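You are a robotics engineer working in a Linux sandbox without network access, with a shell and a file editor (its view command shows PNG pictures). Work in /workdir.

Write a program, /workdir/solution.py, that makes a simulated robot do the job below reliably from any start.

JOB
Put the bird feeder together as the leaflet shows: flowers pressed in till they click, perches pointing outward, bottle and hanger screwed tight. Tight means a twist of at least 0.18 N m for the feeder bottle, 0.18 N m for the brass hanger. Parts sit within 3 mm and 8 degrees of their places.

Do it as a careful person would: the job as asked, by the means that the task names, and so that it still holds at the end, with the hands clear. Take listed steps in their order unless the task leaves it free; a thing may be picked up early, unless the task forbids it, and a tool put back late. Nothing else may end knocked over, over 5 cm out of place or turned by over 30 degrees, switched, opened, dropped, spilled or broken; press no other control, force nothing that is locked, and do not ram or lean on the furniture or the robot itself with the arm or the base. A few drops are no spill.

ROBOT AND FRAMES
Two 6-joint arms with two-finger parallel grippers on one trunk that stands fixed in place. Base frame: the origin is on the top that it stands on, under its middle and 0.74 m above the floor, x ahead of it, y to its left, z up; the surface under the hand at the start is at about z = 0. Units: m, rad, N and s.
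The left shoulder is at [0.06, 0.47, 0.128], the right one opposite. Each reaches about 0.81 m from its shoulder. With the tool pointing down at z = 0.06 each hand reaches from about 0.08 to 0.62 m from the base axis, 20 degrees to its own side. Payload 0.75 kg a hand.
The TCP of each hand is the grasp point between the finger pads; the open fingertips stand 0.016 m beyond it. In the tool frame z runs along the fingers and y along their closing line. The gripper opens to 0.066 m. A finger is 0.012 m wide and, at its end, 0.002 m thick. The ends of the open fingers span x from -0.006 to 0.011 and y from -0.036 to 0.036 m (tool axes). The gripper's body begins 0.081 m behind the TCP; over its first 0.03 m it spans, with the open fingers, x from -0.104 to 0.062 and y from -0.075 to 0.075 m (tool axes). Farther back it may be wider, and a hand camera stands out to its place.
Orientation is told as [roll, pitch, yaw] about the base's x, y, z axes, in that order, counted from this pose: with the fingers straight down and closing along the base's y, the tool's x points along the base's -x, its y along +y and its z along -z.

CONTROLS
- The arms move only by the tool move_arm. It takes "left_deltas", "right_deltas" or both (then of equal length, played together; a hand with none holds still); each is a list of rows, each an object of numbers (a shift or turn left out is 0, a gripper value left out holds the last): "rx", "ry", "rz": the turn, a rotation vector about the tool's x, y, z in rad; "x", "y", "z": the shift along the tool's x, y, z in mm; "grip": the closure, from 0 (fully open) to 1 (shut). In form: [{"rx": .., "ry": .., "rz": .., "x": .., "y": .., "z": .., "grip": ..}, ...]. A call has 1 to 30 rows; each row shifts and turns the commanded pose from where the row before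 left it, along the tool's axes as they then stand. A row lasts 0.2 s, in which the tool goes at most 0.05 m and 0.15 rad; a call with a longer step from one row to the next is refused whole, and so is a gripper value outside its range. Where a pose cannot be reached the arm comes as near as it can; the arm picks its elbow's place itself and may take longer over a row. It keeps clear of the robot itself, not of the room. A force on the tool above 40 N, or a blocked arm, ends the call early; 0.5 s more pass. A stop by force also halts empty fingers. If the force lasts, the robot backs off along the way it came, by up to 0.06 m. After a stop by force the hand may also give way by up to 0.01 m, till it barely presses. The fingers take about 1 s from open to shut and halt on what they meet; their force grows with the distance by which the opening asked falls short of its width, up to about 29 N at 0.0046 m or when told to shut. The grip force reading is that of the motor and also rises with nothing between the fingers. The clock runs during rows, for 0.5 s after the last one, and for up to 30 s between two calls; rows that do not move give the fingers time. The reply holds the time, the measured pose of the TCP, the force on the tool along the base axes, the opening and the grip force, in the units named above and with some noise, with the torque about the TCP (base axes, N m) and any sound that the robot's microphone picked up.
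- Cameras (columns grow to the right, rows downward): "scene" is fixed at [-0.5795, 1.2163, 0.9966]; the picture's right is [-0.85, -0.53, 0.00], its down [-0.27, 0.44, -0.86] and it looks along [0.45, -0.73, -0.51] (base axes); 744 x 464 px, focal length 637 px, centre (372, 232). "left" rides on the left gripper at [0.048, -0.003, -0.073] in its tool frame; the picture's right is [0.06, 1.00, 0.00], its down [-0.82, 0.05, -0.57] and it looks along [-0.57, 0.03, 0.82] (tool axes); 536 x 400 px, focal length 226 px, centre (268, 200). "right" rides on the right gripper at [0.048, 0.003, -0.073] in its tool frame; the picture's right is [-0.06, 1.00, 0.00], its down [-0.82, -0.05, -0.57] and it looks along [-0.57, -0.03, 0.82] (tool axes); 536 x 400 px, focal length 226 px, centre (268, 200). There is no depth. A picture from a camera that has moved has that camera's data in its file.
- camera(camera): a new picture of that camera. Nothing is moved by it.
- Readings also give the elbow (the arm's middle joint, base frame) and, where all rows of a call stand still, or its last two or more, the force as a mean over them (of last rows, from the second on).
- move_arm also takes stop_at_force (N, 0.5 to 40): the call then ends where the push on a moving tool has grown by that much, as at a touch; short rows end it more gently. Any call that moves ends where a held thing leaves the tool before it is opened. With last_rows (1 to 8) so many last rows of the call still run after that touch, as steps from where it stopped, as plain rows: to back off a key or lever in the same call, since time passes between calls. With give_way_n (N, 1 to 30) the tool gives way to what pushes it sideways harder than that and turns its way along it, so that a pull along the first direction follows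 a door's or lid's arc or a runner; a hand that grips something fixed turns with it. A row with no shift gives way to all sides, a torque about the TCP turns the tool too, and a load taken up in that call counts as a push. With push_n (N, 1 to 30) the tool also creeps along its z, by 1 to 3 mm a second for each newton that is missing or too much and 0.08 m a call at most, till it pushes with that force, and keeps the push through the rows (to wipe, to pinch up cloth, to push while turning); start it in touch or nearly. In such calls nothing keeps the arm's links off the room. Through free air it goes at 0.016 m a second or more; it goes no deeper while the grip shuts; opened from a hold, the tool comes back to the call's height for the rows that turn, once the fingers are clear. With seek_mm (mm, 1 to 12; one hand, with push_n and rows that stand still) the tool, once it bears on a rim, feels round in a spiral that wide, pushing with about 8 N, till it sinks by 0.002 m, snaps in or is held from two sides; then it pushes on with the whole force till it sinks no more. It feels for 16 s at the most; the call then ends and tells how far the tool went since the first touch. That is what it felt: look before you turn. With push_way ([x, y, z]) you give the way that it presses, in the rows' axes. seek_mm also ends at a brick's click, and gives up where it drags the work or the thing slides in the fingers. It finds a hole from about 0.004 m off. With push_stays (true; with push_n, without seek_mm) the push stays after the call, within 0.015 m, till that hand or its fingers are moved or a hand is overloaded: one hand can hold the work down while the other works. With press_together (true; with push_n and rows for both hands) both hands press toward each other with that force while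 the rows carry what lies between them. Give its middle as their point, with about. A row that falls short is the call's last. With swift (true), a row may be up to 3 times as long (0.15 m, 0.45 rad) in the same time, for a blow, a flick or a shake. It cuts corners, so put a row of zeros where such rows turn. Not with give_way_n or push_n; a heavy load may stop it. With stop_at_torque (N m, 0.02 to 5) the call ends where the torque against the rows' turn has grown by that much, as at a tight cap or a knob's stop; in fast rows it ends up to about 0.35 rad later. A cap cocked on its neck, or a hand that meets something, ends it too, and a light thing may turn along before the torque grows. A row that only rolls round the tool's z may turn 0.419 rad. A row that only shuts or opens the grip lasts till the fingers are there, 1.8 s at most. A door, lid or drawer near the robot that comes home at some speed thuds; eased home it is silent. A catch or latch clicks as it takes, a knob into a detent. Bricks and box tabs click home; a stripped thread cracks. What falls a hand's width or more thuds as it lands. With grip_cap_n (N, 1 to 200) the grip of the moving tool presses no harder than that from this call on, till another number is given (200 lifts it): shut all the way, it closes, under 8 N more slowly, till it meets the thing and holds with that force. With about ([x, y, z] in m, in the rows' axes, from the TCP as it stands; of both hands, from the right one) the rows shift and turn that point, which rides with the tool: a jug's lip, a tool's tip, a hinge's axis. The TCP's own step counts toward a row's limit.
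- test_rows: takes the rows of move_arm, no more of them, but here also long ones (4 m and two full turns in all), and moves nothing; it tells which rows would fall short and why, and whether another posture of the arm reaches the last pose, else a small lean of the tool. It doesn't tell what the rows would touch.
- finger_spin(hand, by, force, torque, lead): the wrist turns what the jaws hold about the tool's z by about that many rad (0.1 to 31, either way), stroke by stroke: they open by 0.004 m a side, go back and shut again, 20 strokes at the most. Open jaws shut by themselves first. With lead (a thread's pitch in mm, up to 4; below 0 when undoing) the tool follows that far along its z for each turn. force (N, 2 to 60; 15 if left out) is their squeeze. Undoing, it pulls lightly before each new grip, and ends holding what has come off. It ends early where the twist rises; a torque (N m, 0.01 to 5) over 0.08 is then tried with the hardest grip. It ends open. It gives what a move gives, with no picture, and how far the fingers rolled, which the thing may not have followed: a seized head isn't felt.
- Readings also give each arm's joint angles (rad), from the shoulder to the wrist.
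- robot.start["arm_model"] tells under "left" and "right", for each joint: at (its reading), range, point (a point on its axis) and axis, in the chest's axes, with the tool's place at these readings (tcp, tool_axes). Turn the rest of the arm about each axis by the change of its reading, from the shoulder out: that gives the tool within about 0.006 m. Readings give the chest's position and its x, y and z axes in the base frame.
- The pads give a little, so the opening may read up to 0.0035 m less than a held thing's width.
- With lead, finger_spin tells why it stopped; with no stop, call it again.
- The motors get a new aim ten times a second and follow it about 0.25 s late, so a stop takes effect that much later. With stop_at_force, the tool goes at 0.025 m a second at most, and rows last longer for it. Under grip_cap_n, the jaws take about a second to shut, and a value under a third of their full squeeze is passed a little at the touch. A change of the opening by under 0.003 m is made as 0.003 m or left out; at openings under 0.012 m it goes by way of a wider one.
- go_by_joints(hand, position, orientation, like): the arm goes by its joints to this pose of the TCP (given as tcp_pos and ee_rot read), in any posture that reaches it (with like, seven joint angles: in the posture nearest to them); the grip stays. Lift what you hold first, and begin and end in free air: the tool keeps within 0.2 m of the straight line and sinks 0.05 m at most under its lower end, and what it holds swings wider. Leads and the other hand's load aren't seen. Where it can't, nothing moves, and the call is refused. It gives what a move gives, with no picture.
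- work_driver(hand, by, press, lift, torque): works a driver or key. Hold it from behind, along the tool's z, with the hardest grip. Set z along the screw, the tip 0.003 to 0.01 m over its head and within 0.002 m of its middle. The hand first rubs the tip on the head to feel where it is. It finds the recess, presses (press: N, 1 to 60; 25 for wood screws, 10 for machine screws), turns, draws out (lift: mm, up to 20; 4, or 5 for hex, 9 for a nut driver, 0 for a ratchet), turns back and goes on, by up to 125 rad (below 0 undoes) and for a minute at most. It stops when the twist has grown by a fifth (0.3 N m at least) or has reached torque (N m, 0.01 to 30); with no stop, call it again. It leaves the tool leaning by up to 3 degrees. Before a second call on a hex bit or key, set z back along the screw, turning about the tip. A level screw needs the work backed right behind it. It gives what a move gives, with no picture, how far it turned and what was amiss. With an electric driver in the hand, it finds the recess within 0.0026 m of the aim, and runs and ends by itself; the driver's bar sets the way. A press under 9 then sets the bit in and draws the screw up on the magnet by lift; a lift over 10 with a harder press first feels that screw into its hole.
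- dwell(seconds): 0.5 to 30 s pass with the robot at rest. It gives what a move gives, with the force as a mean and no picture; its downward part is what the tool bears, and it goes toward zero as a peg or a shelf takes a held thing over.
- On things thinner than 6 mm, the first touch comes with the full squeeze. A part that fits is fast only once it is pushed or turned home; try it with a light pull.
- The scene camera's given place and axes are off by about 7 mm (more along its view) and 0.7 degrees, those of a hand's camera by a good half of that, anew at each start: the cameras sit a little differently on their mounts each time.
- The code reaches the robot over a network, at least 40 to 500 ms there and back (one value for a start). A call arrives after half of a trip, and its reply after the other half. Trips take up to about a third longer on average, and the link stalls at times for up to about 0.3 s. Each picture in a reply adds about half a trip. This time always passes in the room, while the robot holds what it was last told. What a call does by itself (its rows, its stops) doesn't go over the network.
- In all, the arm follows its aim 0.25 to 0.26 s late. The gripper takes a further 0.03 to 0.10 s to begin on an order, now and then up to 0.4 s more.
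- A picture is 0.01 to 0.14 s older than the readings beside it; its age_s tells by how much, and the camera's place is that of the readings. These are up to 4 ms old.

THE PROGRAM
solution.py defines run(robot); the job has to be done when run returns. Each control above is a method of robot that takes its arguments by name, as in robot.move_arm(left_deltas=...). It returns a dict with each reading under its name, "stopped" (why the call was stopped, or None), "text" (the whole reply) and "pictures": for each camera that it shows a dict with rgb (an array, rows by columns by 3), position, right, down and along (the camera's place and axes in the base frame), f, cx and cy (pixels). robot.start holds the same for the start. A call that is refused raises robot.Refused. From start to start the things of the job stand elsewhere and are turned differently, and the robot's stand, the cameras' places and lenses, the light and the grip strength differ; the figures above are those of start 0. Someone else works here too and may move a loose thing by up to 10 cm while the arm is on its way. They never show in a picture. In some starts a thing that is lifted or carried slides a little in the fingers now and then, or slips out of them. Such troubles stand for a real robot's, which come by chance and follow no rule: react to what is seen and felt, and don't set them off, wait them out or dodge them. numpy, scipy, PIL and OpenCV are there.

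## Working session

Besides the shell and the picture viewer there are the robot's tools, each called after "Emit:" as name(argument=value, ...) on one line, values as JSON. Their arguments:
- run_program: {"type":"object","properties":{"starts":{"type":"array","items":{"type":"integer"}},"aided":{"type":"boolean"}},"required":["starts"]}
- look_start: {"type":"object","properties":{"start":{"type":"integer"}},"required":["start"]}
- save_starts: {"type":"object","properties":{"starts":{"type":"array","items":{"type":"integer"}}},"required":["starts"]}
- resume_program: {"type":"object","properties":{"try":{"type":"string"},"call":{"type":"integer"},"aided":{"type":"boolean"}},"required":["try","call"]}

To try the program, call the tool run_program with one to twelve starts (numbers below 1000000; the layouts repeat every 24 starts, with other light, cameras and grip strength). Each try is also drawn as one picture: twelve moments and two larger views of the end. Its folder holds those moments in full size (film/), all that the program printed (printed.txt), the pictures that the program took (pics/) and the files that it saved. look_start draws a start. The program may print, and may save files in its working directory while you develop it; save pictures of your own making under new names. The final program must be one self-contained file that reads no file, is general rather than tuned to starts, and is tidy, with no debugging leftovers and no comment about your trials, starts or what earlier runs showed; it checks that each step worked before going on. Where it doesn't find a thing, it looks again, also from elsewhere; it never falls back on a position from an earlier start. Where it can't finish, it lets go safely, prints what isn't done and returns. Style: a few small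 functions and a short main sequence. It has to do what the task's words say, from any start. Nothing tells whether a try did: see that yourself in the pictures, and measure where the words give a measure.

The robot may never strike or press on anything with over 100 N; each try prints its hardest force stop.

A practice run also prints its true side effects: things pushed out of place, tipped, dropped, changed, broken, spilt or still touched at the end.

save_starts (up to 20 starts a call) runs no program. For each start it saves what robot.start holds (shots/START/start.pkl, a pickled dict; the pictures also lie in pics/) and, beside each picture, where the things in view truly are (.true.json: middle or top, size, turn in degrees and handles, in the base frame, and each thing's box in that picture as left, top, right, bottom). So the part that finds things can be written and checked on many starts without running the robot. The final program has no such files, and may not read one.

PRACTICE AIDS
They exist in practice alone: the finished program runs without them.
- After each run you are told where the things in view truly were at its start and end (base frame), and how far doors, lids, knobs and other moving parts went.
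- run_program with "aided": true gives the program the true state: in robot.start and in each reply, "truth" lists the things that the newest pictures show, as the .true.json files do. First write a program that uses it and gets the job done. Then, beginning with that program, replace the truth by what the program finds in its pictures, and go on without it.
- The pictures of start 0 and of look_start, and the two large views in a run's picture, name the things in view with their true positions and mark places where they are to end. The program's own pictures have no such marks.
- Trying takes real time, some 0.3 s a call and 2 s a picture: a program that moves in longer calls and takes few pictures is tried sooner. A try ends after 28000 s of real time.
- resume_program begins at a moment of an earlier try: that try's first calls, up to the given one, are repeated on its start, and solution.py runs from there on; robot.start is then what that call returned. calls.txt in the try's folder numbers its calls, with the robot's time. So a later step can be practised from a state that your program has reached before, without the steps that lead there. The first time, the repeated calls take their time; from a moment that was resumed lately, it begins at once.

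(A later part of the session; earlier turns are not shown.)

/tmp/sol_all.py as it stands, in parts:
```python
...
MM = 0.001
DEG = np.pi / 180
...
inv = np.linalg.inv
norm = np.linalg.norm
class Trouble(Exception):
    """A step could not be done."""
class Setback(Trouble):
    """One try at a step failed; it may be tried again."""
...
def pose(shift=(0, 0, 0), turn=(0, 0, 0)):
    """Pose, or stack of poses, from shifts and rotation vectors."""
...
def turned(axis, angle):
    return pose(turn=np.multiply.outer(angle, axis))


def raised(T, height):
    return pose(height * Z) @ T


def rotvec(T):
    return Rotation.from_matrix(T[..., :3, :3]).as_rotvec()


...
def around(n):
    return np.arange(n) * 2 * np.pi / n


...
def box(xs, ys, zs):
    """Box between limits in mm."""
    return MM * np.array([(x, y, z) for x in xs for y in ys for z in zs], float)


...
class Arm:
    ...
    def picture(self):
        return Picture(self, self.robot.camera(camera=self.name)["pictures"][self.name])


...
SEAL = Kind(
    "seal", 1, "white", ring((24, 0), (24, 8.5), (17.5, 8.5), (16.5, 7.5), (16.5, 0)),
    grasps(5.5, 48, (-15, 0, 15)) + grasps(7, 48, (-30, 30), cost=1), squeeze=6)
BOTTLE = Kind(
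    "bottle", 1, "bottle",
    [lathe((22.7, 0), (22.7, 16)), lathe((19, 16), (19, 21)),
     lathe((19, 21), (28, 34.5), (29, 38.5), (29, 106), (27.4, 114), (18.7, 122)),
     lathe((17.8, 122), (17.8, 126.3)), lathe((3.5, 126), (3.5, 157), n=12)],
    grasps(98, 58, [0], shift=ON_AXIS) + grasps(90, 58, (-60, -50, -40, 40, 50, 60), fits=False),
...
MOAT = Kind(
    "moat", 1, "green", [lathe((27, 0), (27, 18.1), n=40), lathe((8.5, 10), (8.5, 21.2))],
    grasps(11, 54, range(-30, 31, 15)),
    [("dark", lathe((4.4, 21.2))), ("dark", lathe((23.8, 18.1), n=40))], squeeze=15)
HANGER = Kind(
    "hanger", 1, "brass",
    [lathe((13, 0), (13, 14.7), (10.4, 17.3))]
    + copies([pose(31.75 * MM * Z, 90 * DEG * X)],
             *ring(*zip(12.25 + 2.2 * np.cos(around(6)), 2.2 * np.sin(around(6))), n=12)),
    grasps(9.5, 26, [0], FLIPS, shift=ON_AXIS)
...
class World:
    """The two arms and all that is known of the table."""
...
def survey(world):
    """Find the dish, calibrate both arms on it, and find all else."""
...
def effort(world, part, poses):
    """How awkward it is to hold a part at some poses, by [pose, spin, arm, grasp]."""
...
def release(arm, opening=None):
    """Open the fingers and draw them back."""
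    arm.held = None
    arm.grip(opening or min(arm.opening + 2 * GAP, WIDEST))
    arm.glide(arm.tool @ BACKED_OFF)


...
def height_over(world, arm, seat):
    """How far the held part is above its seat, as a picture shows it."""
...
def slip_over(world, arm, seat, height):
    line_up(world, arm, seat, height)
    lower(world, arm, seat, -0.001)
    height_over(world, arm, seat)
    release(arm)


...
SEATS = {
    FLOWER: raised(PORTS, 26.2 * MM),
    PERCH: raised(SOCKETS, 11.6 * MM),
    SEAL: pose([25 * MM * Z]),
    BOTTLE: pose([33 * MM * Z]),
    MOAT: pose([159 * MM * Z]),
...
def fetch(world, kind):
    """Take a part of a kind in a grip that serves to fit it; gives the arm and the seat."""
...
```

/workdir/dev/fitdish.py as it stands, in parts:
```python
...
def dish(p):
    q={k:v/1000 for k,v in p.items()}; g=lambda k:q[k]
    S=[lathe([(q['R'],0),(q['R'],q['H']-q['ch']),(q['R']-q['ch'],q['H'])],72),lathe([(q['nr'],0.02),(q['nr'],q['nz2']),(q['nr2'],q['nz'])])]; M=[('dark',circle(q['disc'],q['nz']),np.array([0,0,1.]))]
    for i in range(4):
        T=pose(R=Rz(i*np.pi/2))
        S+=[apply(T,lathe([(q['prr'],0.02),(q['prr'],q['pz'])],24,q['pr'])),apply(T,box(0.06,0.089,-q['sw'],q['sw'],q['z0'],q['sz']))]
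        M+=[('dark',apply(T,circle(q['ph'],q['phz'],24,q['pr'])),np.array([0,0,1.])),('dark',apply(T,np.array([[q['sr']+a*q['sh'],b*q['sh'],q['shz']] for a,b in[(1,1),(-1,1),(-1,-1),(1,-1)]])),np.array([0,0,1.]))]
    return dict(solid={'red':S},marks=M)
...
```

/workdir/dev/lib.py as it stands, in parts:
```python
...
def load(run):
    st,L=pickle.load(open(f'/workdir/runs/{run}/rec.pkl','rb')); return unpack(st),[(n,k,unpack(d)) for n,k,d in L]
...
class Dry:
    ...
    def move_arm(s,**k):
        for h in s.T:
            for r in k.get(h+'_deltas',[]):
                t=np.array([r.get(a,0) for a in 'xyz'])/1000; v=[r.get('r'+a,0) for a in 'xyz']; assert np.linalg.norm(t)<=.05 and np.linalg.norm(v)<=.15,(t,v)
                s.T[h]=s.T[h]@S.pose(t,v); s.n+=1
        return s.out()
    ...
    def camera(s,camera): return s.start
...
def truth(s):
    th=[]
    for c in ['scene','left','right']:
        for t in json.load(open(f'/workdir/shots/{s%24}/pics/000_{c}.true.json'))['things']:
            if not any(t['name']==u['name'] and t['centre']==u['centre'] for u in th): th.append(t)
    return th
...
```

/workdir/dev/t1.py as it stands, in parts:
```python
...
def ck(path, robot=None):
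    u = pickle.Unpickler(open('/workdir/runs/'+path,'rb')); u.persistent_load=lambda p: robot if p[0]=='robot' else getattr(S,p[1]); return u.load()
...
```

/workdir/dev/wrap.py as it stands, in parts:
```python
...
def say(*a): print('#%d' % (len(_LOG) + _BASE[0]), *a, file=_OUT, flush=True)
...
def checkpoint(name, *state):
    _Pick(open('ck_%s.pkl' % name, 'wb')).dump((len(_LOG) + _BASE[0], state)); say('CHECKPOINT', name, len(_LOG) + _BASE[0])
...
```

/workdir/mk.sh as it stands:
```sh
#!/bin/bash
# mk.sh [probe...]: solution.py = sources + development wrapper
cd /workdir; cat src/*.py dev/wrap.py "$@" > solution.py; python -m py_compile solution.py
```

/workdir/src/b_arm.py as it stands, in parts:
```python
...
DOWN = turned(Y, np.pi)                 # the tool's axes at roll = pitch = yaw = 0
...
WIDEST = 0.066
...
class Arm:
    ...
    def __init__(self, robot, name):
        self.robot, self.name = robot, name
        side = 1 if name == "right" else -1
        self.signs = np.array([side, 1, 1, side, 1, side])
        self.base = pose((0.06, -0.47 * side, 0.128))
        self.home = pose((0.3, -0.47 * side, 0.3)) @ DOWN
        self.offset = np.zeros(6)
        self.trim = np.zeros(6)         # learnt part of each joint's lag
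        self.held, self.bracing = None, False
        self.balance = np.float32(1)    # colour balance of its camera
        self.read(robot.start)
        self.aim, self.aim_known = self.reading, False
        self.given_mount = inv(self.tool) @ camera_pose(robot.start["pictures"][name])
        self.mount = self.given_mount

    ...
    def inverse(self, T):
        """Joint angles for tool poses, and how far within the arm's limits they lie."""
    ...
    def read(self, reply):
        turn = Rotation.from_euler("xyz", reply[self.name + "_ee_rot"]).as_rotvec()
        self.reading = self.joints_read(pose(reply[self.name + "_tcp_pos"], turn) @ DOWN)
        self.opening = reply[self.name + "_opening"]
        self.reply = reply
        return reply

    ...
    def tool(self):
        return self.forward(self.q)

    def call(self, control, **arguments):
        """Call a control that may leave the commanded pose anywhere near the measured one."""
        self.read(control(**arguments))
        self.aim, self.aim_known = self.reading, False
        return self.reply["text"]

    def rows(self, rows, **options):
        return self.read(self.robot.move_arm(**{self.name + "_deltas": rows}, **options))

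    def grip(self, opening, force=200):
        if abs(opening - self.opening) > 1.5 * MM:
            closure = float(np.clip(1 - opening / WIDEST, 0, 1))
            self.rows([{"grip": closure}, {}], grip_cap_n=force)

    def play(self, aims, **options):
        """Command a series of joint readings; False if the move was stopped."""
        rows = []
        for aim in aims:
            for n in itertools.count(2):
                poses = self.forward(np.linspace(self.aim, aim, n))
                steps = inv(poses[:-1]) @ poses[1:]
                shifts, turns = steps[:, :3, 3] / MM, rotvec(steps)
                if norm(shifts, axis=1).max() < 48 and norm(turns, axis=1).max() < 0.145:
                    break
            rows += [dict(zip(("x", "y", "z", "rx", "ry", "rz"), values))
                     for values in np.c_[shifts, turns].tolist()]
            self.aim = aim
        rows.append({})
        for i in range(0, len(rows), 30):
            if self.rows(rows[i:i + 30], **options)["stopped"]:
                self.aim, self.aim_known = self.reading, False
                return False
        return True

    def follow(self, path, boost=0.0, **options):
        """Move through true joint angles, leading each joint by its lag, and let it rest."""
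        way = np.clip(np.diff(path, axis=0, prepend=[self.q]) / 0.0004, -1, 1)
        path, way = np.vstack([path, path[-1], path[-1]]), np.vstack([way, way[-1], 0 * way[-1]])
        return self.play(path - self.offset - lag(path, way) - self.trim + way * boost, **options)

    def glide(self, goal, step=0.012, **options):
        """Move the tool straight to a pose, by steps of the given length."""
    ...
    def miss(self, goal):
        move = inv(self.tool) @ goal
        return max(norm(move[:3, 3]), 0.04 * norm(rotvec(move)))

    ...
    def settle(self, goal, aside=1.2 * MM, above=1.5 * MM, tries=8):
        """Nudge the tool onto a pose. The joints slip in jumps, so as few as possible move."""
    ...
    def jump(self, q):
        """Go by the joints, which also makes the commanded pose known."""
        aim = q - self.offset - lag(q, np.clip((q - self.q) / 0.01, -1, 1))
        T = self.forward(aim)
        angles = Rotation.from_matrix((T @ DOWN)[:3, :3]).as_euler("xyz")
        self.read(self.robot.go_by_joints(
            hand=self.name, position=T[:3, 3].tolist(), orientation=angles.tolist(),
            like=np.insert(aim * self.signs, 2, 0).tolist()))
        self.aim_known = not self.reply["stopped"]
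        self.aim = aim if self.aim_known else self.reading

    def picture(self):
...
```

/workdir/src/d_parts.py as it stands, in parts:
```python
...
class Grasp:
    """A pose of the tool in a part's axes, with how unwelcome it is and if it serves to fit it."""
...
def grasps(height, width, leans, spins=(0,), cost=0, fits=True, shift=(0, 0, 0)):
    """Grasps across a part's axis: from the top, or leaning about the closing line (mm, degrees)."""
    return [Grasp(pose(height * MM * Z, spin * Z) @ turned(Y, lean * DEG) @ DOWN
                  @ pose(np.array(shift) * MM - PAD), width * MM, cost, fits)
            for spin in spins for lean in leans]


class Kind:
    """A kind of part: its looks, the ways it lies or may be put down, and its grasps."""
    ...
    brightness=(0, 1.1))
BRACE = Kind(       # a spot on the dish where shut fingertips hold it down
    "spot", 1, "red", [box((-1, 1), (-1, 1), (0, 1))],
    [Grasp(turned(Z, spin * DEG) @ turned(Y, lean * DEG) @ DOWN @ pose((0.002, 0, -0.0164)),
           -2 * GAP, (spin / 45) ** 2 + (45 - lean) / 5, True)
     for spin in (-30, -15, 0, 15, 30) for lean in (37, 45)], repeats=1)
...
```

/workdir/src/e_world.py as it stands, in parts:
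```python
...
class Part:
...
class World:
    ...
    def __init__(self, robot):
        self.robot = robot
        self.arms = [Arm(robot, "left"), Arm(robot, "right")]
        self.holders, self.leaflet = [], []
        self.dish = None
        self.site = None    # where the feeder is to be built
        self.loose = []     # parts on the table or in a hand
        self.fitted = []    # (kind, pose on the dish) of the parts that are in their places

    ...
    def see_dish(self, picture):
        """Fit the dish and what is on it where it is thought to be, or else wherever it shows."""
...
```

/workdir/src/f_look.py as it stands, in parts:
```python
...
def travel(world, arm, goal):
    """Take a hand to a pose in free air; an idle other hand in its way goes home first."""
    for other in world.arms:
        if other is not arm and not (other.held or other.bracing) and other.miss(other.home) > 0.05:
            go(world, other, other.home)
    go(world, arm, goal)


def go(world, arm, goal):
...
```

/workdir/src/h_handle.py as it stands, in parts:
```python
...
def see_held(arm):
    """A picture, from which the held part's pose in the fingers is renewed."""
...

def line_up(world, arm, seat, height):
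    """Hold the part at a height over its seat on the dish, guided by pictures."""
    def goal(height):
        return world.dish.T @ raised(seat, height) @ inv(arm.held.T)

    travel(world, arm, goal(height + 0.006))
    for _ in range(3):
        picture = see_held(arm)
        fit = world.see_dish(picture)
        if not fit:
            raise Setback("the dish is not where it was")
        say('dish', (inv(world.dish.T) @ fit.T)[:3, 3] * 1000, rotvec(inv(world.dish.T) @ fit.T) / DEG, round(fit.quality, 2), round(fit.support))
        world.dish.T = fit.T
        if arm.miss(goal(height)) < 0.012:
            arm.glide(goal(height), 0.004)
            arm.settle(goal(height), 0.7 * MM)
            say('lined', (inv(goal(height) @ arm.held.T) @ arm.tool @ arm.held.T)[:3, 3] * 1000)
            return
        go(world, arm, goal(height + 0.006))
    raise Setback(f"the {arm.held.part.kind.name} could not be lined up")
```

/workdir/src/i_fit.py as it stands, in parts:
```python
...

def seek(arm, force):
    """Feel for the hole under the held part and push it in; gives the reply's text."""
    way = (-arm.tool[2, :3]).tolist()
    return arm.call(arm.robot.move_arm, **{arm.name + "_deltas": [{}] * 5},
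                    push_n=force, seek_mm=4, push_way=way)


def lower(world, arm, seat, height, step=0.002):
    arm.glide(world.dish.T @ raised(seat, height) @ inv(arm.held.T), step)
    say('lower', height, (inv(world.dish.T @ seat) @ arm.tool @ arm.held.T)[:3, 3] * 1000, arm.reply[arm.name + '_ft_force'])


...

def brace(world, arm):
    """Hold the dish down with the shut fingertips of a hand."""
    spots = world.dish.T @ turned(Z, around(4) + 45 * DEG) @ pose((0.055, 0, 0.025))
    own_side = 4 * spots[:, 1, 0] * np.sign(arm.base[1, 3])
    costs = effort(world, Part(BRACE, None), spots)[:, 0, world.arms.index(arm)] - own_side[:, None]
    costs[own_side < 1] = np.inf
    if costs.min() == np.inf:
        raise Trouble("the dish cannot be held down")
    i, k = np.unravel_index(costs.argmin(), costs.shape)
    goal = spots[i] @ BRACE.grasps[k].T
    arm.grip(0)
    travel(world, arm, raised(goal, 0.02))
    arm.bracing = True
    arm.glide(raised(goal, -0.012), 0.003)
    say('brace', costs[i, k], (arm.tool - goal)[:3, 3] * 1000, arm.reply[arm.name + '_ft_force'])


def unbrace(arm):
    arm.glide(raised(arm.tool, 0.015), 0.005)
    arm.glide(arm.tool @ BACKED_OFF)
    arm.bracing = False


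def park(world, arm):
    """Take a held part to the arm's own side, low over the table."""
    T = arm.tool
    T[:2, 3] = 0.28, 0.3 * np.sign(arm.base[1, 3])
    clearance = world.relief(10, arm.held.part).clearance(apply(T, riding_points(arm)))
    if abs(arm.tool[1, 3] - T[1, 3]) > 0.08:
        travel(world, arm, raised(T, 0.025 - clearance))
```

View /workdir/v.png

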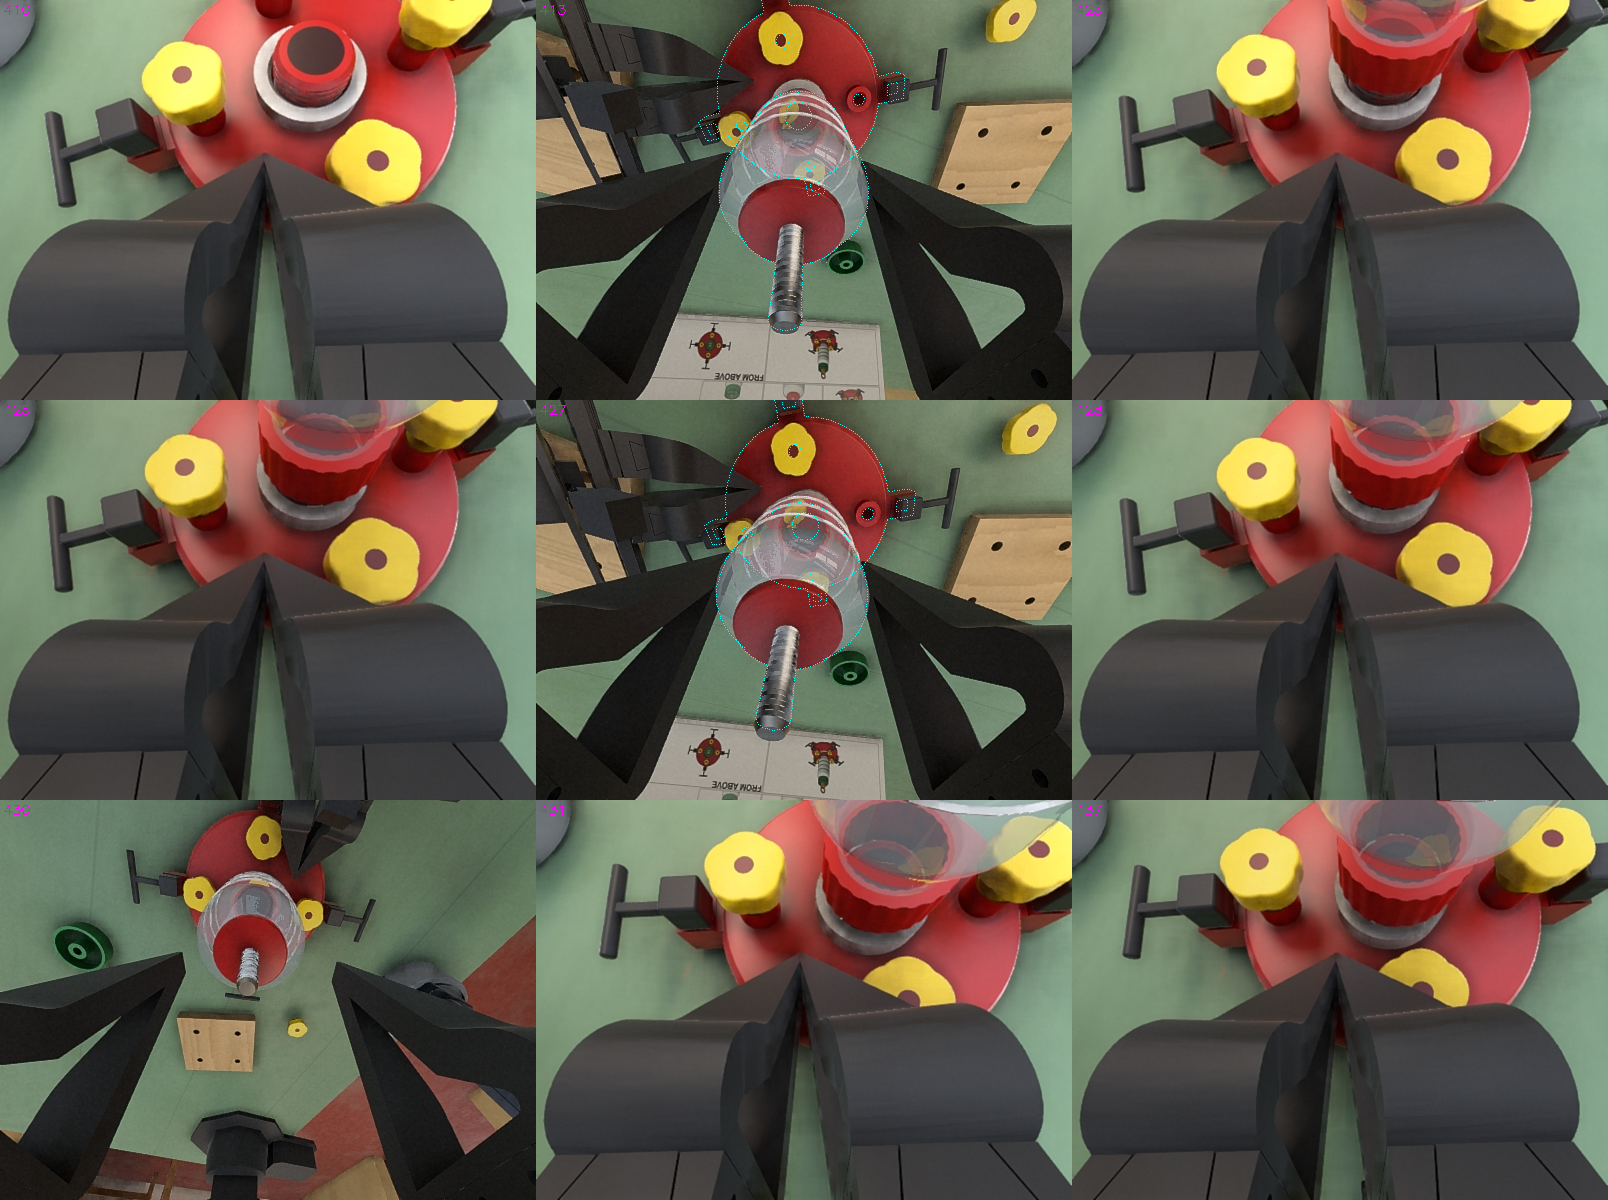

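```bash
cd /workdir/dev; cat > t4.py <<'E'
from t1 import *
for s in range(24):
    th=truth(s); d=[t for t in th if 'dish' in t['name']][0]; c=np.array(d['centre'][:2])
    near=sorted((round(norm(np.array(t['centre'][:2])-c)*1000),t['name'].split()[-1]) for t in th if t is not d)[:3]
    print(s,c,[round(norm(c-(0.06,y)),3) for y in (.47,-.47)],near, os.path.exists(f'/workdir/runs/008_start{s}'))
st,L=load('015_start0')
for n in (408,409,422,424,426,429,432):
    d=L[n-335][2]; print(n,{k:d[k] for k in d if k.split('_')[-1] in('pos','force','torque','angles','opening')})
print(L[429-335][2]['text'])
E
python t4.py; cat prep.py; python -c "
import json;print(json.dumps(json.load(open('/workdir/shots/0/pics/000_scene.true.json')))[:900])"
```

```text
0 [ 0.391 -0.032] [np.float64(0.601), np.float64(0.549)] [(143, 'flower'), (149, 'moat'), (194, 'flower')] True
1 [0.365 0.001] [np.float64(0.559), np.float64(0.561)] [(155, 'flower'), (175, 'flower'), (207, 'flower')] False
2 [0.221 0.004] [np.float64(0.493), np.float64(0.501)] [(154, 'flower'), (156, 'flower'), (200, 'perch')] False
3 [ 0.159 -0.135] [np.float64(0.613), np.float64(0.349)] [(158, 'hanger'), (161, 'flower'), (238, 'perch')] True
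4 [ 0.308 -0.006] [np.float64(0.537), np.float64(0.526)] [(226, 'flower'), (237, 'flower'), (252, 'perch')] True
5 [0.452 0.1  ] [np.float64(0.539), np.float64(0.692)] [(181, 'perch'), (186, 'flower'), (195, 'flower')] True
6 [0.21  0.002] [np.float64(0.491), np.float64(0.495)] [(182, 'flower'), (186, 'perch'), (202, 'hanger')] False
7 [ 0.38  -0.055] [np.float64(0.615), np.float64(0.524)] [(210, 'bottle'), (211, 'perch'), (227, 'perch')] False
8 [ 0.193 -0.07 ] [np.float64(0.556), np.float64(0.422)] [(168, 'perch'), (203, 'seal'), (209, 'flower')] True
9 [0.445 0.11 ] [np.float64(0.527), np.float64(0.696)] [(145, 'flower'), (199, 'flower'), (203, 'perch')] True
10 [ 0.317 -0.055] [np.float64(0.585), np.float64(0.488)] [(207, 'seal'), (212, 'perch'), (218, 'holder')] False
11 [0.405 0.062] [np.float64(0.534), np.float64(0.634)] [(206, 'bottle'), (211, 'holder'), (217, 'perch')] True
12 [0.325 0.048] [np.float64(0.498), np.float64(0.582)] [(173, 'flower'), (216, 'flower'), (232, 'holder')] True
13 [ 0.328 -0.096] [np.float64(0.626), np.float64(0.46)] [(182, 'perch'), (183, 'flower'), (220, 'holder')] True
14 [0.412 0.08 ] [np.float64(0.525), np.float64(0.653)] [(139, 'seal'), (158, 'perch'), (204, 'flower')] False
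15 [ 0.401 -0.002] [np.float64(0.582), np.float64(0.579)] [(137, 'flower'), (184, 'perch'), (190, 'flower')] True
16 [0.482 0.116] [np.float64(0.551), np.float64(0.722)] [(223, 'holder'), (229, 'flower'), (237, 'flower')] False
17 [0.354 0.014] [np.float64(0.543), np.float64(0.566)] [(149, 'flower'), (169, 'flower'), (172, 'perch')] False
18 [ 0.468 -0.018] [np.float64(0.636), np.float64(0.609)] [(157, 'flower'), (182, 'perch'), (225, 'flower')] False
19 [ 0.451 -0.077] [np.float64(0.672), np.float64(0.554)] [(188, 'flower'), (196, 'seal'), (206, 'perch')] False
20 [ 0.48  -0.007] [np.float64(0.636), np.float64(0.625)] [(195, 'seal'), (198, 'flower'), (199, 'flower')] True
21 [ 0.402 -0.002] [np.float64(0.583), np.float64(0.58)] [(159, 'seal'), (176, 'flower'), (215, 'perch')] False
22 [0.422 0.064] [np.float64(0.544), np.float64(0.645)] [(188, 'flower'), (210, 'perch'), (222, 'seal')] True
23 [0.33 0.1 ] [np.float64(0.458), np.float64(0.631)] [(174, 'flower'), (186, 'flower'), (207, 'perch')] False
408 {'left_tcp_pos': [0.4163, 0.3525, 0.1195], 'left_ft_force': [4.8, -1.7, -0.7], 'left_torque': [0.01, 0.23, -0.01], 'left_opening': 0.0566, 'left_grasp_force': 29.3, 'right_tcp_pos': [0.2198, -0.0769, 0.0567], 'right_ft_force': [2.0, 0.7, 1.0], 'right_torque': [-0.03, 0.15, 0.23], 'right_opening': 0.0, 'right_grasp_force': 22.4}
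409 {'left_tcp_pos': [0.4162, 0.3525, 0.1197], 'left_ft_force': [5.2, -1.6, -1.4], 'left_torque': [-0.03, 0.18, 0.02], 'left_opening': 0.0566, 'left_grasp_force': 29.1, 'right_tcp_pos': [0.2211, -0.0723, 0.0333], 'right_ft_force': [-3.0, -3.0, 10.9], 'right_torque': [0.02, -0.12, -0.19], 'right_opening': 0.0, 'right_grasp_force': 22.0}
422 {'left_tcp_pos': [0.225, -0.0114, 0.1568], 'left_ft_force': [2.3, -9.5, 3.0], 'left_torque': [0.35, 0.06, -0.01], 'left_opening': 0.0563, 'left_grasp_force': 27.6, 'right_tcp_pos': [0.2212, -0.072, 0.0333], 'right_ft_force': [-0.5, -2.0, 9.4], 'right_torque': [0.14, 0.08, -0.07], 'right_opening': 0.0, 'right_grasp_force': 22.3}
424 {'left_tcp_pos': [0.2252, -0.012, 0.1533], 'left_ft_force': [2.0, -6.3, 6.9], 'left_torque': [0.77, 0.01, -0.04], 'left_opening': 0.056, 'left_grasp_force': 28.3, 'right_tcp_pos': [0.2212, -0.0721, 0.0333], 'right_ft_force': [-1.3, -0.3, 7.9], 'right_torque': [0.1, -0.02, -0.01], 'right_opening': 0.0, 'right_grasp_force': 22.8}
426 {'left_tcp_pos': [0.2268, -0.0145, 0.1506], 'left_ft_force': [-0.1, 3.8, 23.6], 'left_torque': [1.41, 0.43, -0.15], 'left_opening': 0.0563, 'left_grasp_force': 28.1, 'right_tcp_pos': [0.2213, -0.0718, 0.0332], 'right_ft_force': [-0.8, -1.3, 11.6], 'right_torque': [0.24, 0.16, -0.05], 'right_opening': 0.0, 'right_grasp_force': 23.2}
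429 {'left_tcp_pos': [0.2348, -0.0163, 0.196], 'left_ft_force': [-7.6, 20.2, -9.2], 'left_torque': [-0.38, -0.03, 0.08], 'left_opening': 0.0661, 'left_grasp_force': 0.0, 'right_tcp_pos': [0.2217, -0.0714, 0.0335], 'right_ft_force': [-0.3, 1.3, 1.2], 'right_torque': [-0.09, -0.13, -0.01], 'right_opening': 0.0, 'right_grasp_force': 22.8}
432 {'left_tcp_pos': [0.2329, -0.0152, 0.1981], 'left_ft_force': [1.5, -0.2, 0.5], 'left_torque': [0.04, -0.15, 0.06], 'left_opening': 0.0067, 'left_grasp_force': 24.1, 'right_tcp_pos': [0.2221, -0.0715, 0.0335], 'right_ft_force': [0.3, 0.1, 0.4], 'right_torque': [-0.02, 0.02, -0.06], 'right_opening': 0.0, 'right_grasp_force': 22.5}
t: 955.0
left_tcp_pos: [0.2348, -0.0163, 0.196]
left_ee_rot: [0.099, 0.021, 2.025]
left_ft_force: [-7.6, 20.2, -9.2]
left_torque: [-0.38, -0.03, 0.08]
left_opening: 0.0661
left_grasp_force: 0.0
left_joint angles: [1.189, 0.583, 0.0, 0.824, 0.098, 1.705, -3.058]
left_elbow: [0.1402, 0.271, 0.3458]
right_tcp_pos: [0.2217, -0.0714, 0.0335]
right_ee_rot: [0.065, 0.782, -1.225]
right_ft_force: [-0.3, 1.3, 1.2]
right_torque: [-0.09, -0.13, -0.01]
right_opening: 0.0
right_grasp_force: 22.8
right_joint angles: [0.925, 0.255, 0.0, 2.182, 1.353, 0.602, 1.04]
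right_elbow: [0.1397, -0.3639, 0.4028]
chest position: [0.0001, 0.0001, 0.1279]
chest axes: [[1.0, 0.0, 0.0], [0.0, 1.0, 0.0], [0.0, 0.0, 1.0]]
stopped: the force on the tool changed by as much as was asked; the commanded pose is now the measured one
fingers rolled: 4.189
strokes: 2
from lib import *; from sol import *
for s in map(int,sys.argv[1:]):
    w,P=pictures_of(f'008_start{s}',24)
    fits=[w.see_dish(p,ANYWHERE) for p in P[:10]]
    w.dish=Part(DISH,max(filter(None,fits),key=lambda f:f.support).T)
    calibrate(w,P[:10]); n=calibrate(w,P)
    pickle.dump(([(a.offset,a.mount) for a in w.arms],w.dish.T,find_leaflet(P),list(find_holders(P))),open(f'/tmp/cal{s}.pkl','wb'))
{"time_s": 0.0, "things": [{"name": "feeder dish", "centre": [0.391, -0.032, 0.022], "size": [0.178, 0.178, 0.044], "yaw": 87.0, "tilt": 0, "foot_top_z": [0.0, 0.044], "box": [303, 218, 341, 250]}, {"name": "black perch", "centre": [0.173, -0.101, 0.008], "size": [0.045, 0.044, 0.029], "yaw": -60.0, "tilt": 26, "foot_top_z": [-0.015, 0.031], "box": [384, 243, 399, 253]}, {"name": "black perch", "centre": [0.284, -0.468, 0.008], "size": [0.045, 0.044, 0.029], "yaw": -101.0, "tilt": 26, "foot_top_z": [-0.015, 0.031], "box": [413, 181, 428, 190]}, {"name": "black perch", "centre": [0.497, -0.359, 0.008], "size": [0.045, 0.044, 0.029], "yaw": -51.0, "tilt": 26, "foot_top_z": [-0.015, 0.031], "box": [340, 179, 353, 188]}, {"name": "white seal", "centre": [0.378, 0.235, 0.005], "size": [0.048, 0.048, 0.009], "yaw": -176.0, "tilt": 0, "foot_top_z": [0.0, 0.009], "box": [248, 278, 267, 292]}, {"
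```

```bash
cd /workdir/dev; cat > t5.py <<'E'
from t1 import *
st,L=load('014_start0')
for n in (162,163,188,189,191,211,212,214,239,240,242,266,267,269,289,290,314,315,317,333):
    d=L[n-1][2]; print(n,d['stopped'] is not None,*[(h,np.array(d[h+'_joint angles'])[[0,1,3,4,5,6]],d[h+'_ft_force']) for h in('left','right')])
E
python t5.py
```

```text
162 False ('left', array([ 1.229,  0.592,  1.243,  0.061,  1.508, -0.016]), [1.5, -7.4, 8.3]) ('right', array([ 0.009, -0.372,  1.707, -0.017,  1.777, -0.005]), [-0.1, -0.2, -0.7])
163 False ('left', array([ 1.237,  0.565,  1.302,  0.056,  1.442, -0.003]), [12.4, -20.9, 13.2]) ('right', array([ 0.009, -0.372,  1.707, -0.017,  1.777, -0.005]), [-0.3, -0.2, -0.1])
188 False ('left', array([ 1.187,  0.702,  1.073, -0.113,  1.518, -0.813]), [0.7, -3.3, 2.2]) ('right', array([ 0.009, -0.374,  1.707, -0.017,  1.777, -0.005]), [0.2, -0.3, 0.5])
189 True ('left', array([ 1.19 ,  0.695,  1.101, -0.117,  1.471, -0.798]), [0.5, -1.7, 1.7]) ('right', array([ 0.009, -0.374,  1.707, -0.017,  1.777, -0.005]), [-0.3, 0.1, 0.1])
191 False ('left', array([ 1.19 ,  0.695,  1.101, -0.115,  1.471, -0.798]), [2.9, -6.3, 1.8]) ('right', array([ 0.009, -0.374,  1.707, -0.017,  1.777, -0.005]), [-1.0, -0.2, -0.5])
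211 False ('left', array([1.295, 0.635, 1.162, 0.065, 1.337, 1.873]), [1.4, -4.7, 3.2]) ('right', array([ 0.009, -0.374,  1.707, -0.017,  1.777, -0.005]), [-0.9, -0.4, 0.3])
212 True ('left', array([1.299, 0.632, 1.192, 0.066, 1.278, 1.866]), [1.4, -4.0, 3.5]) ('right', array([ 0.009, -0.374,  1.707, -0.017,  1.777, -0.005]), [0.1, -0.4, -0.3])
214 False ('left', array([1.299, 0.632, 1.192, 0.066, 1.276, 1.866]), [2.1, -4.8, 1.0]) ('right', array([ 0.009, -0.374,  1.707, -0.017,  1.777, -0.005]), [-0.4, 0.8, -0.5])
239 False ('left', array([-0.026, -0.368,  1.703,  0.072,  1.799,  0.033]), [1.2, -0.6, 1.0]) ('right', array([ 1.347,  0.595,  1.325, -0.473,  1.454, -0.96 ]), [1.8, 16.5, 11.5])
240 True ('left', array([-0.026, -0.368,  1.703,  0.072,  1.799,  0.033]), [2.2, 0.5, 2.3]) ('right', array([ 1.353,  0.581,  1.391, -0.492,  1.381, -0.915]), [0.6, 3.1, 2.4])
242 False ('left', array([-0.026, -0.368,  1.703,  0.072,  1.798,  0.033]), [0.6, -0.3, 1.8]) ('right', array([ 1.353,  0.581,  1.391, -0.492,  1.381, -0.915]), [0.5, 3.7, 1.1])
266 False ('left', array([-0.028, -0.368,  1.705,  0.072,  1.796,  0.033]), [0.7, 0.0, 0.1]) ('right', array([ 1.339,  0.347,  1.688, -0.009,  1.086, -2.388]), [0.6, 7.6, 4.0])
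267 True ('left', array([-0.028, -0.368,  1.705,  0.072,  1.796,  0.033]), [-0.3, 0.8, -0.1]) ('right', array([ 1.333,  0.351,  1.719, -0.003,  1.026, -2.395]), [2.3, 8.2, 5.9])
269 False ('left', array([-0.028, -0.368,  1.705,  0.072,  1.796,  0.033]), [-0.5, -0.2, -0.1]) ('right', array([ 1.333,  0.351,  1.721, -0.003,  1.023, -2.395]), [2.1, 8.3, 1.8])
289 False ('left', array([-0.028, -0.368,  1.705,  0.072,  1.796,  0.033]), [-0.2, -1.1, 0.5]) ('right', array([1.051, 0.396, 1.62 , 0.028, 1.094, 2.042]), [-0.9, -0.7, 0.8])
290 True ('left', array([-0.028, -0.368,  1.705,  0.072,  1.796,  0.033]), [0.3, 0.2, 0.2]) ('right', array([1.054, 0.398, 1.662, 0.021, 1.026, 2.046]), [-2.0, -4.4, 1.2])
314 False ('left', array([-0.028, -0.37 ,  1.705,  0.072,  1.796,  0.033]), [0.0, 0.1, 0.9]) ('right', array([ 1.349,  0.724,  1.045, -0.016,  1.342, -0.833]), [0.3, 3.7, -1.3])
315 True ('left', array([-0.028, -0.37 ,  1.705,  0.072,  1.796,  0.033]), [-0.4, -0.7, 0.6]) ('right', array([ 1.351,  0.766,  1.011, -0.017,  1.346, -0.831]), [-0.8, -8.5, 1.6])
317 False ('left', array([-0.028, -0.37 ,  1.705,  0.072,  1.796,  0.033]), [0.3, 0.5, 0.7]) ('right', array([ 1.351,  0.766,  1.012, -0.012,  1.34 , -0.831]), [2.1, 10.7, 1.6])
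333 False ('left', array([-0.028, -0.37 ,  1.705,  0.072,  1.796,  0.033]), [-0.2, 0.0, -0.2]) ('right', array([-0.138, -0.195,  2.529,  0.243,  0.801,  1.429]), [-2.2, 2.0, 0.1])
```

```bash
cd /workdir && python - <<'E'
p='src/b_arm.py'; s=open(p).read()
s=s.replace('''        self.held, self.bracing = None, False
''','''        self.held, self.bracing = None, False
        self.other = None
''')
old=s[s.index('    def call(self, control'):s.index('    def grip(self')]
new='''    def rows(self, rows, **options):
        """Play rows; False if they were stopped, which sets both arms' aims to their readings."""
        reply = self.read(self.robot.move_arm(**{self.name + "_deltas": rows}, **options))
        if reply["stopped"]:
            for arm in (self, self.other):
                arm.read(reply)
                arm.aim, arm.aim_known = arm.reading, False
        return not reply["stopped"]

    def push_down(self, force, **options):
        """Press with a force, which leaves the commanded pose somewhere below the hand."""
        self.rows([{}] * 5, push_n=force, push_way=(-self.tool[2, :3]).tolist(), **options)
        self.aim, self.aim_known = self.reading, False

    def roll(self, angle, step=0.41, **options):
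        """Turn the last joint to an angle; False if it was stopped."""
        n = int(abs(angle - self.aim[5]) / step) + 1
        rows = [{"rz": float(angle - self.aim[5]) / n}] * n
        self.aim = np.r_[self.aim[:5], angle]
        return self.rows(rows, **options)

'''
s=s.replace(old,new)
s=s.replace('''        for i in range(0, len(rows), 30):
            if self.rows(rows[i:i + 30], **options)["stopped"]:
                self.aim, self.aim_known = self.reading, False
                return False
        return True
''','''        return all(self.rows(rows[i:i + 30], **options) for i in range(0, len(rows), 30))
''')
s=s.replace('''    def follow(self, path, boost=0.0, **options):
        """Move through true joint angles, leading each joint by its lag, and let it rest."""
        way = np.clip(np.diff(path, axis=0, prepend=[self.q]) / 0.0004, -1, 1)
        path, way = np.vstack([path, path[-1], path[-1]]), np.vstack([way, way[-1], 0 * way[-1]])
''','''    def follow(self, path, boost=0.0, rest=True, **options):
        """Move through true joint angles, leading each joint by its lag, and let it rest."""
        way = np.clip(np.diff(path, axis=0, prepend=[self.q]) / 0.0004, -1, 1)
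        if rest:
            path, way = np.vstack([path, path[-1], path[-1]]), np.vstack([way, way[-1], 0 * way[-1]])
''')
s=s.replace('''        self.aim_known = not self.reply["stopped"]
        self.aim = aim if self.aim_known else self.reading
''','''        self.aim_known = not self.reply["stopped"]
        self.aim = aim if self.aim_known else self.reading
''')
open(p,'w').write(s)

p='src/e_world.py'; s=open(p).read()
s=s.replace('''        self.holders, self.leaflet = [], []
''','''        self.arms[0].other, self.arms[1].other = self.arms[::-1]
        self.holders, self.leaflet = [], []
''')
open(p,'w').write(s)

p='src/f_look.py'; s=open(p).read()
s=s.replace('''    for other in world.arms:
        if other is not arm and not (other.held or other.bracing) and other.miss(other.home) > 0.05:
            go(world, other, other.home)
''','''    other = arm.other
    if not (other.held or other.bracing) and other.miss(other.home) > 0.05:
        go(world, other, other.home)
''')
open(p,'w').write(s)

p='src/d_parts.py'; s=open(p).read()
old=s[s.index('BRACE = Kind('):s.index('LOOSE =')]
new='''BRACE = Kind(       # a spot on the dish where the fingertips hold it down, astride a flower
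    "spot", 1, "red", [box((-1, 1), (-1, 1), (0, 1))],
    [Grasp(turned(Z, spin * DEG) @ turned(Y, lean * DEG) @ DOWN @ pose((0.002, 0, -0.0164)),
           WIDEST, (spin / 15) ** 2 + (45 - lean) / 5, True)
     for spin in (-12, 0, 12) for lean in (30, 37, 45)], repeats=1)
'''
s=s.replace(old,new); open(p,'w').write(s)

p='src/i_fit.py'; s=open(p).read()
old=s[s.index('def seek('):s.index('def lower(')]
s=s.replace(old,'''def seek(arm, force):
    """Feel for the hole under the held part and push it in."""
    arm.push_down(force, seek_mm=4)


''')
old=s[s.index('def brace('):s.index('def park(')]
s=s.replace(old,'''def brace(world, arm):
    """Hold the dish down with the spread fingertips of a hand."""
    spots = world.dish.T @ turned(Z, around(4)) @ pose((0.043, 0, 0.025))
    own_side = 4 * spots[:, 1, 0] * np.sign(arm.base[1, 3])
    costs = effort(world, Part(BRACE, None), spots)[:, 0, world.arms.index(arm)] - own_side[:, None]
    costs[own_side < 1] = np.inf
    if costs.min() == np.inf:
        raise Trouble("the dish cannot be held down")
    i, k = np.unravel_index(costs.argmin(), costs.shape)
    goal = spots[i] @ BRACE.grasps[k].T
    arm.grip(WIDEST)
    travel(world, arm, raised(goal, 0.03))
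    arm.bracing = True
    arm.glide(goal, 0.006)
    arm.push_down(14, push_stays=True)
    say('brace', i, k, costs[i, k], (arm.tool - goal)[:3, 3] * 1000, arm.reply[arm.name + '_ft_force'])


def unbrace(arm):
    arm.jump(arm.inverse(raised(arm.tool, 0.03))[0])
    arm.bracing = False


''')
open(p,'w').write(s)

p='src/h_handle.py'; s=open(p).read()
old=s[s.index('def line_up('):]
s=s.replace(old,'''def line_up(world, arm, seat, height, aside=0.0):
    """Hold the part at a height over its seat, after a look from a little higher and aside."""
    def goal():
        return world.dish.T @ raised(seat, height) @ inv(arm.held.T)

    for _ in range(3):
        outlook = raised(goal(), 0.006) @ pose(-aside * X)
        travel(world, arm, outlook)
        fit = world.see_dish(see_held(arm))
        if not fit:
            raise Setback("the dish is not where it was")
        say('dish', (inv(world.dish.T) @ fit.T)[:3, 3] * 1000, rotvec(inv(world.dish.T) @ fit.T) / DEG, round(fit.quality, 2), round(fit.support))
        world.dish.T = fit.T
        if arm.miss(goal()) < 0.015 + aside:
            arm.glide(goal(), 0.004 + aside / 8)
            arm.settle(goal(), 0.7 * MM)
            say('lined', (inv(goal() @ arm.held.T) @ arm.tool @ arm.held.T)[:3, 3] * 1000)
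            return
    raise Setback(f"the {arm.held.part.kind.name} could not be lined up")


''')
open(p,'w').write(s)
E
cat > dev/t6.py <<'E'
from t1 import *
_,(w,arm,seat)=ck('015_start0/ck_bottle.pkl')
w.holders=[]; w.loose=[]
for site in [(0.2,0),(0.23,-0.01),(0.26,0.03),(0.27,-0.06),(0.3,0.05),(0.2,0.1),(0.33,0.1)]:
    for j,arm in enumerate(w.arms):
        out=[]
        for yaw in range(0,90,10):
            w.dish.T=pose((*site,0),yaw*DEG*Z)
            spots = w.dish.T @ turned(Z, around(4)) @ pose((0.043, 0, 0.025))
            own_side = 4 * spots[:, 1, 0] * np.sign(arm.base[1, 3])
            costs = effort(w, Part(BRACE, None), spots)[:, 0, j] - own_side[:, None]
            costs[own_side < 1] = np.inf
            i,k=np.unravel_index(costs.argmin(), costs.shape); out.append('%5.1f/%d'%(costs.min(),k))
        print(site,arm.name,*out)
E
cd dev && python t6.py
```

```text
(0.2, 0) left  -2.0/2  -1.3/2  -0.6/5  -1.3/8  -1.7/5  -2.2/5  -2.5/5  -2.7/5  -2.5/5
(0.2, 0) right  -2.0/8  -2.5/5  -2.7/5  -2.5/5  -2.2/5  -1.7/5  -1.3/2  -0.6/5  -1.3/8
(0.23, -0.01) left  -2.2/2  -1.5/2  -0.4/5  -1.2/5  -1.7/5  -2.2/5  -2.5/5  -2.8/5  -2.7/5
(0.23, -0.01) right  -2.2/8  -2.8/5  -2.8/5  -2.5/5  -2.2/5  -1.7/5  -1.2/5  -0.6/5  -1.6/8
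(0.26, 0.03) left  -2.5/5  -1.8/2  -1.0/2  -1.2/5  -1.7/5  -2.2/5  -2.6/5  -2.8/5  -2.9/5
(0.26, 0.03) right  -2.4/5  -2.9/5  -2.8/5  -2.6/5  -2.2/5  -1.7/5  -1.0/5  -0.1/7  -1.7/8
(0.27, -0.06) left  -2.4/5  -1.8/2  -0.3/1  -1.1/8  -1.7/5  -2.2/5  -2.6/5  -2.8/5  -2.9/5
(0.27, -0.06) right  -2.6/5  -2.9/5  -2.8/5  -2.6/5  -2.2/5  -1.7/5  -1.2/5  -1.2/8  -2.0/8
(0.3, 0.05) left  -2.8/5  -2.1/2  -1.3/2  -1.2/5  -1.7/5  -2.2/5  -2.6/5  -2.8/5  -2.9/5
(0.3, 0.05) right  -2.6/5  -3.0/5  -2.8/5  -2.6/5  -2.2/5  -1.5/5  -0.9/2  -1.2/8  -2.0/8
(0.2, 0.1) left  -2.3/5  -1.7/2  -0.6/5  -1.2/5  -1.7/5  -2.2/5  -2.5/5  -2.7/5  -2.8/5
(0.2, 0.1) right  -2.0/8  -2.5/5  -2.8/5  -2.6/5  -2.2/5  -1.7/5  -1.6/5  -1.3/2  -0.6/7
(0.33, 0.1) left  -3.0/5  -2.5/5  -1.7/2  -1.2/5  -1.8/5  -2.2/5  -2.6/5  -2.8/5  -3.0/5
(0.33, 0.1) right  -2.8/5  -3.0/5  -2.9/5  -2.5/5  -1.7/5  -1.4/5  -1.2/2  -1.5/8  -2.3/5
```

```bash
cd /workdir && cat > dev/p7.py <<'E'

def done(w, part, seat):
    w.loose.remove(part); w.fitted.append((part.kind, seat))
def tr(robot, cam, *names):
    d = robot.camera(camera=cam); out = {}
    for t in d.get('truth', []):
        k = t['name'].split()[-1]
        if k in names: out[k] = np.array(t['centre']) * 1000; say('   truth', k, out[k], t['yaw'], t['tilt'])
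    return out
def st(arm, tag):
    say(tag, arm.tool[:3, 3] * 1000, 'q5', round(arm.reading[5], 3), 'F', arm.reply[arm.name + '_ft_force'], 'M', arm.reply[arm.name + '_torque'], 'open', arm.opening, arm.reply[arm.name + '_grasp_force'], 'brace', arm.reply[arm.other.name + '_ft_force'])
def centred(w, arm):
    T = arm.tool; T[:2, 3] = w.dish.T[:2, 3]
    return pose(T[:3, 3]) @ turned(Z, np.arctan2(T[1, 1], T[0, 1]) - np.pi / 2) @ DOWN
def screw(robot, w, arm, seat, hover, lead, squeeze, offsets, name, aside=0):
    width = arm.held.width
    for off in offsets:
        s2 = pose((off * MM, 0, 0)) @ seat
        line_up(w, arm, s2, hover, aside); tr(robot, arm.name, name, 'dish'); checkpoint('lined_%s_%d' % (name, off), w, arm, seat)
        lower(w, arm, s2, hover - 0.011); st(arm, 'lowered'); t0 = tr(robot, arm.other.name if name == 'bottle' else arm.name, name, 'dish')
        arm.roll(-2.8); st(arm, 'back'); t0 = tr(robot, arm.name, name, 'dish')
        arm.glide(raised(arm.tool, -lead - 0.001), rest=False)
        arm.roll(2.8, stop_at_torque=0.15); st(arm, 'fwd'); t1 = tr(robot, arm.name, name, 'dish')
        if name == 'bottle': tr(robot, arm.other.name)
        if t1[name][2] < t0[name][2] - 0.5 or off == 0: break
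        arm.roll(0); arm.glide(raised(arm.tool, 0.012))
    for n in range(12):
        arm.glide(centred(w, arm)); arm.grip(min(width + 0.009, WIDEST)); arm.roll(-2.8); st(arm, 'open'); arm.grip(0, squeeze)
        arm.glide(raised(centred(w, arm), -lead), rest=False)
        free = arm.roll(2.8, stop_at_torque=0.1); st(arm, 'fwd'); tr(robot, arm.name, name, 'dish')
        if not free: break
    checkpoint('snug_' + name, w, arm, seat)
    arm.glide(centred(w, arm)); arm.grip(min(width + 0.009, WIDEST)); arm.roll(0); arm.grip(0, 200); st(arm, 'regripped')
    for n in range(14):
        arm.roll(arm.aim[5] + 0.05); st(arm, 'step')
        if abs(arm.reply[arm.name + '_torque'][2]) > 0.4: break
    tr(robot, arm.name, name, 'dish', 'bottle')
    arm.roll(arm.reading[5]); release(arm); t = tr(robot, arm.name, name, 'dish', 'bottle'); unbrace(arm.other); return t
def probe(robot):
    w = World(robot); survey(w); w.site = w.dish.T[:3, 3] * (1, 1, 0); checkpoint('survey', w)
    arm, seat = fetch(w, SEAL); part = arm.held.part
    slip_over(w, arm, seat, 0.024); done(w, part, seat)
    arm, seat = fetch(w, BOTTLE); part = arm.held.part
    park(w, arm); brace(w, arm.other); checkpoint('bottle', w, arm, seat)
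    t = screw(robot, w, arm, seat, 0.015, 0.003, 14, (4, 2, 0), 'bottle')
    base = t['bottle'][2] - 78.5; say('bottle base', base)
    SEATS[MOAT] = pose([(base + 126.3) * MM * Z]); SEATS[HANGER] = pose((base + 147.5) * MM * Z, np.outer(around(12), Z))
    done(w, part, pose(base * MM * Z)); checkpoint('bottle_done', w)
    arm, seat = fetch(w, MOAT); part = arm.held.part
    park(w, arm); brace(w, arm.other); checkpoint('moat', w, arm, seat)
    line_up(w, arm, seat, 0.035, 0.03); tr(robot, arm.name, 'moat', 'bottle', 'dish')
    lower(w, arm, seat, 0.026); st(arm, 'lowered'); tr(robot, arm.name, 'moat', 'bottle', 'dish')
    seek(arm, 6); st(arm, 'sought'); h = height_over(w, arm, seat); tr(robot, arm.name, 'moat', 'bottle', 'dish')
    if h > 0.025: return
    lower(w, arm, seat, -0.001); release(arm); done(w, part, seat); w.see_dish(arm.picture()); tr(robot, arm.name, 'moat', 'bottle', 'dish'); unbrace(arm.other); checkpoint('moat_done', w)
    arm, seat = fetch(w, HANGER); part = arm.held.part
    park(w, arm); brace(w, arm.other); checkpoint('hanger', w, arm, seat)
    screw(robot, w, arm, seat, 0.013, 0.001, 200, (0,), 'hanger', 0.02); checkpoint('end', w)
E
./mk.sh dev/p7.py
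```

```text
(no output)
```

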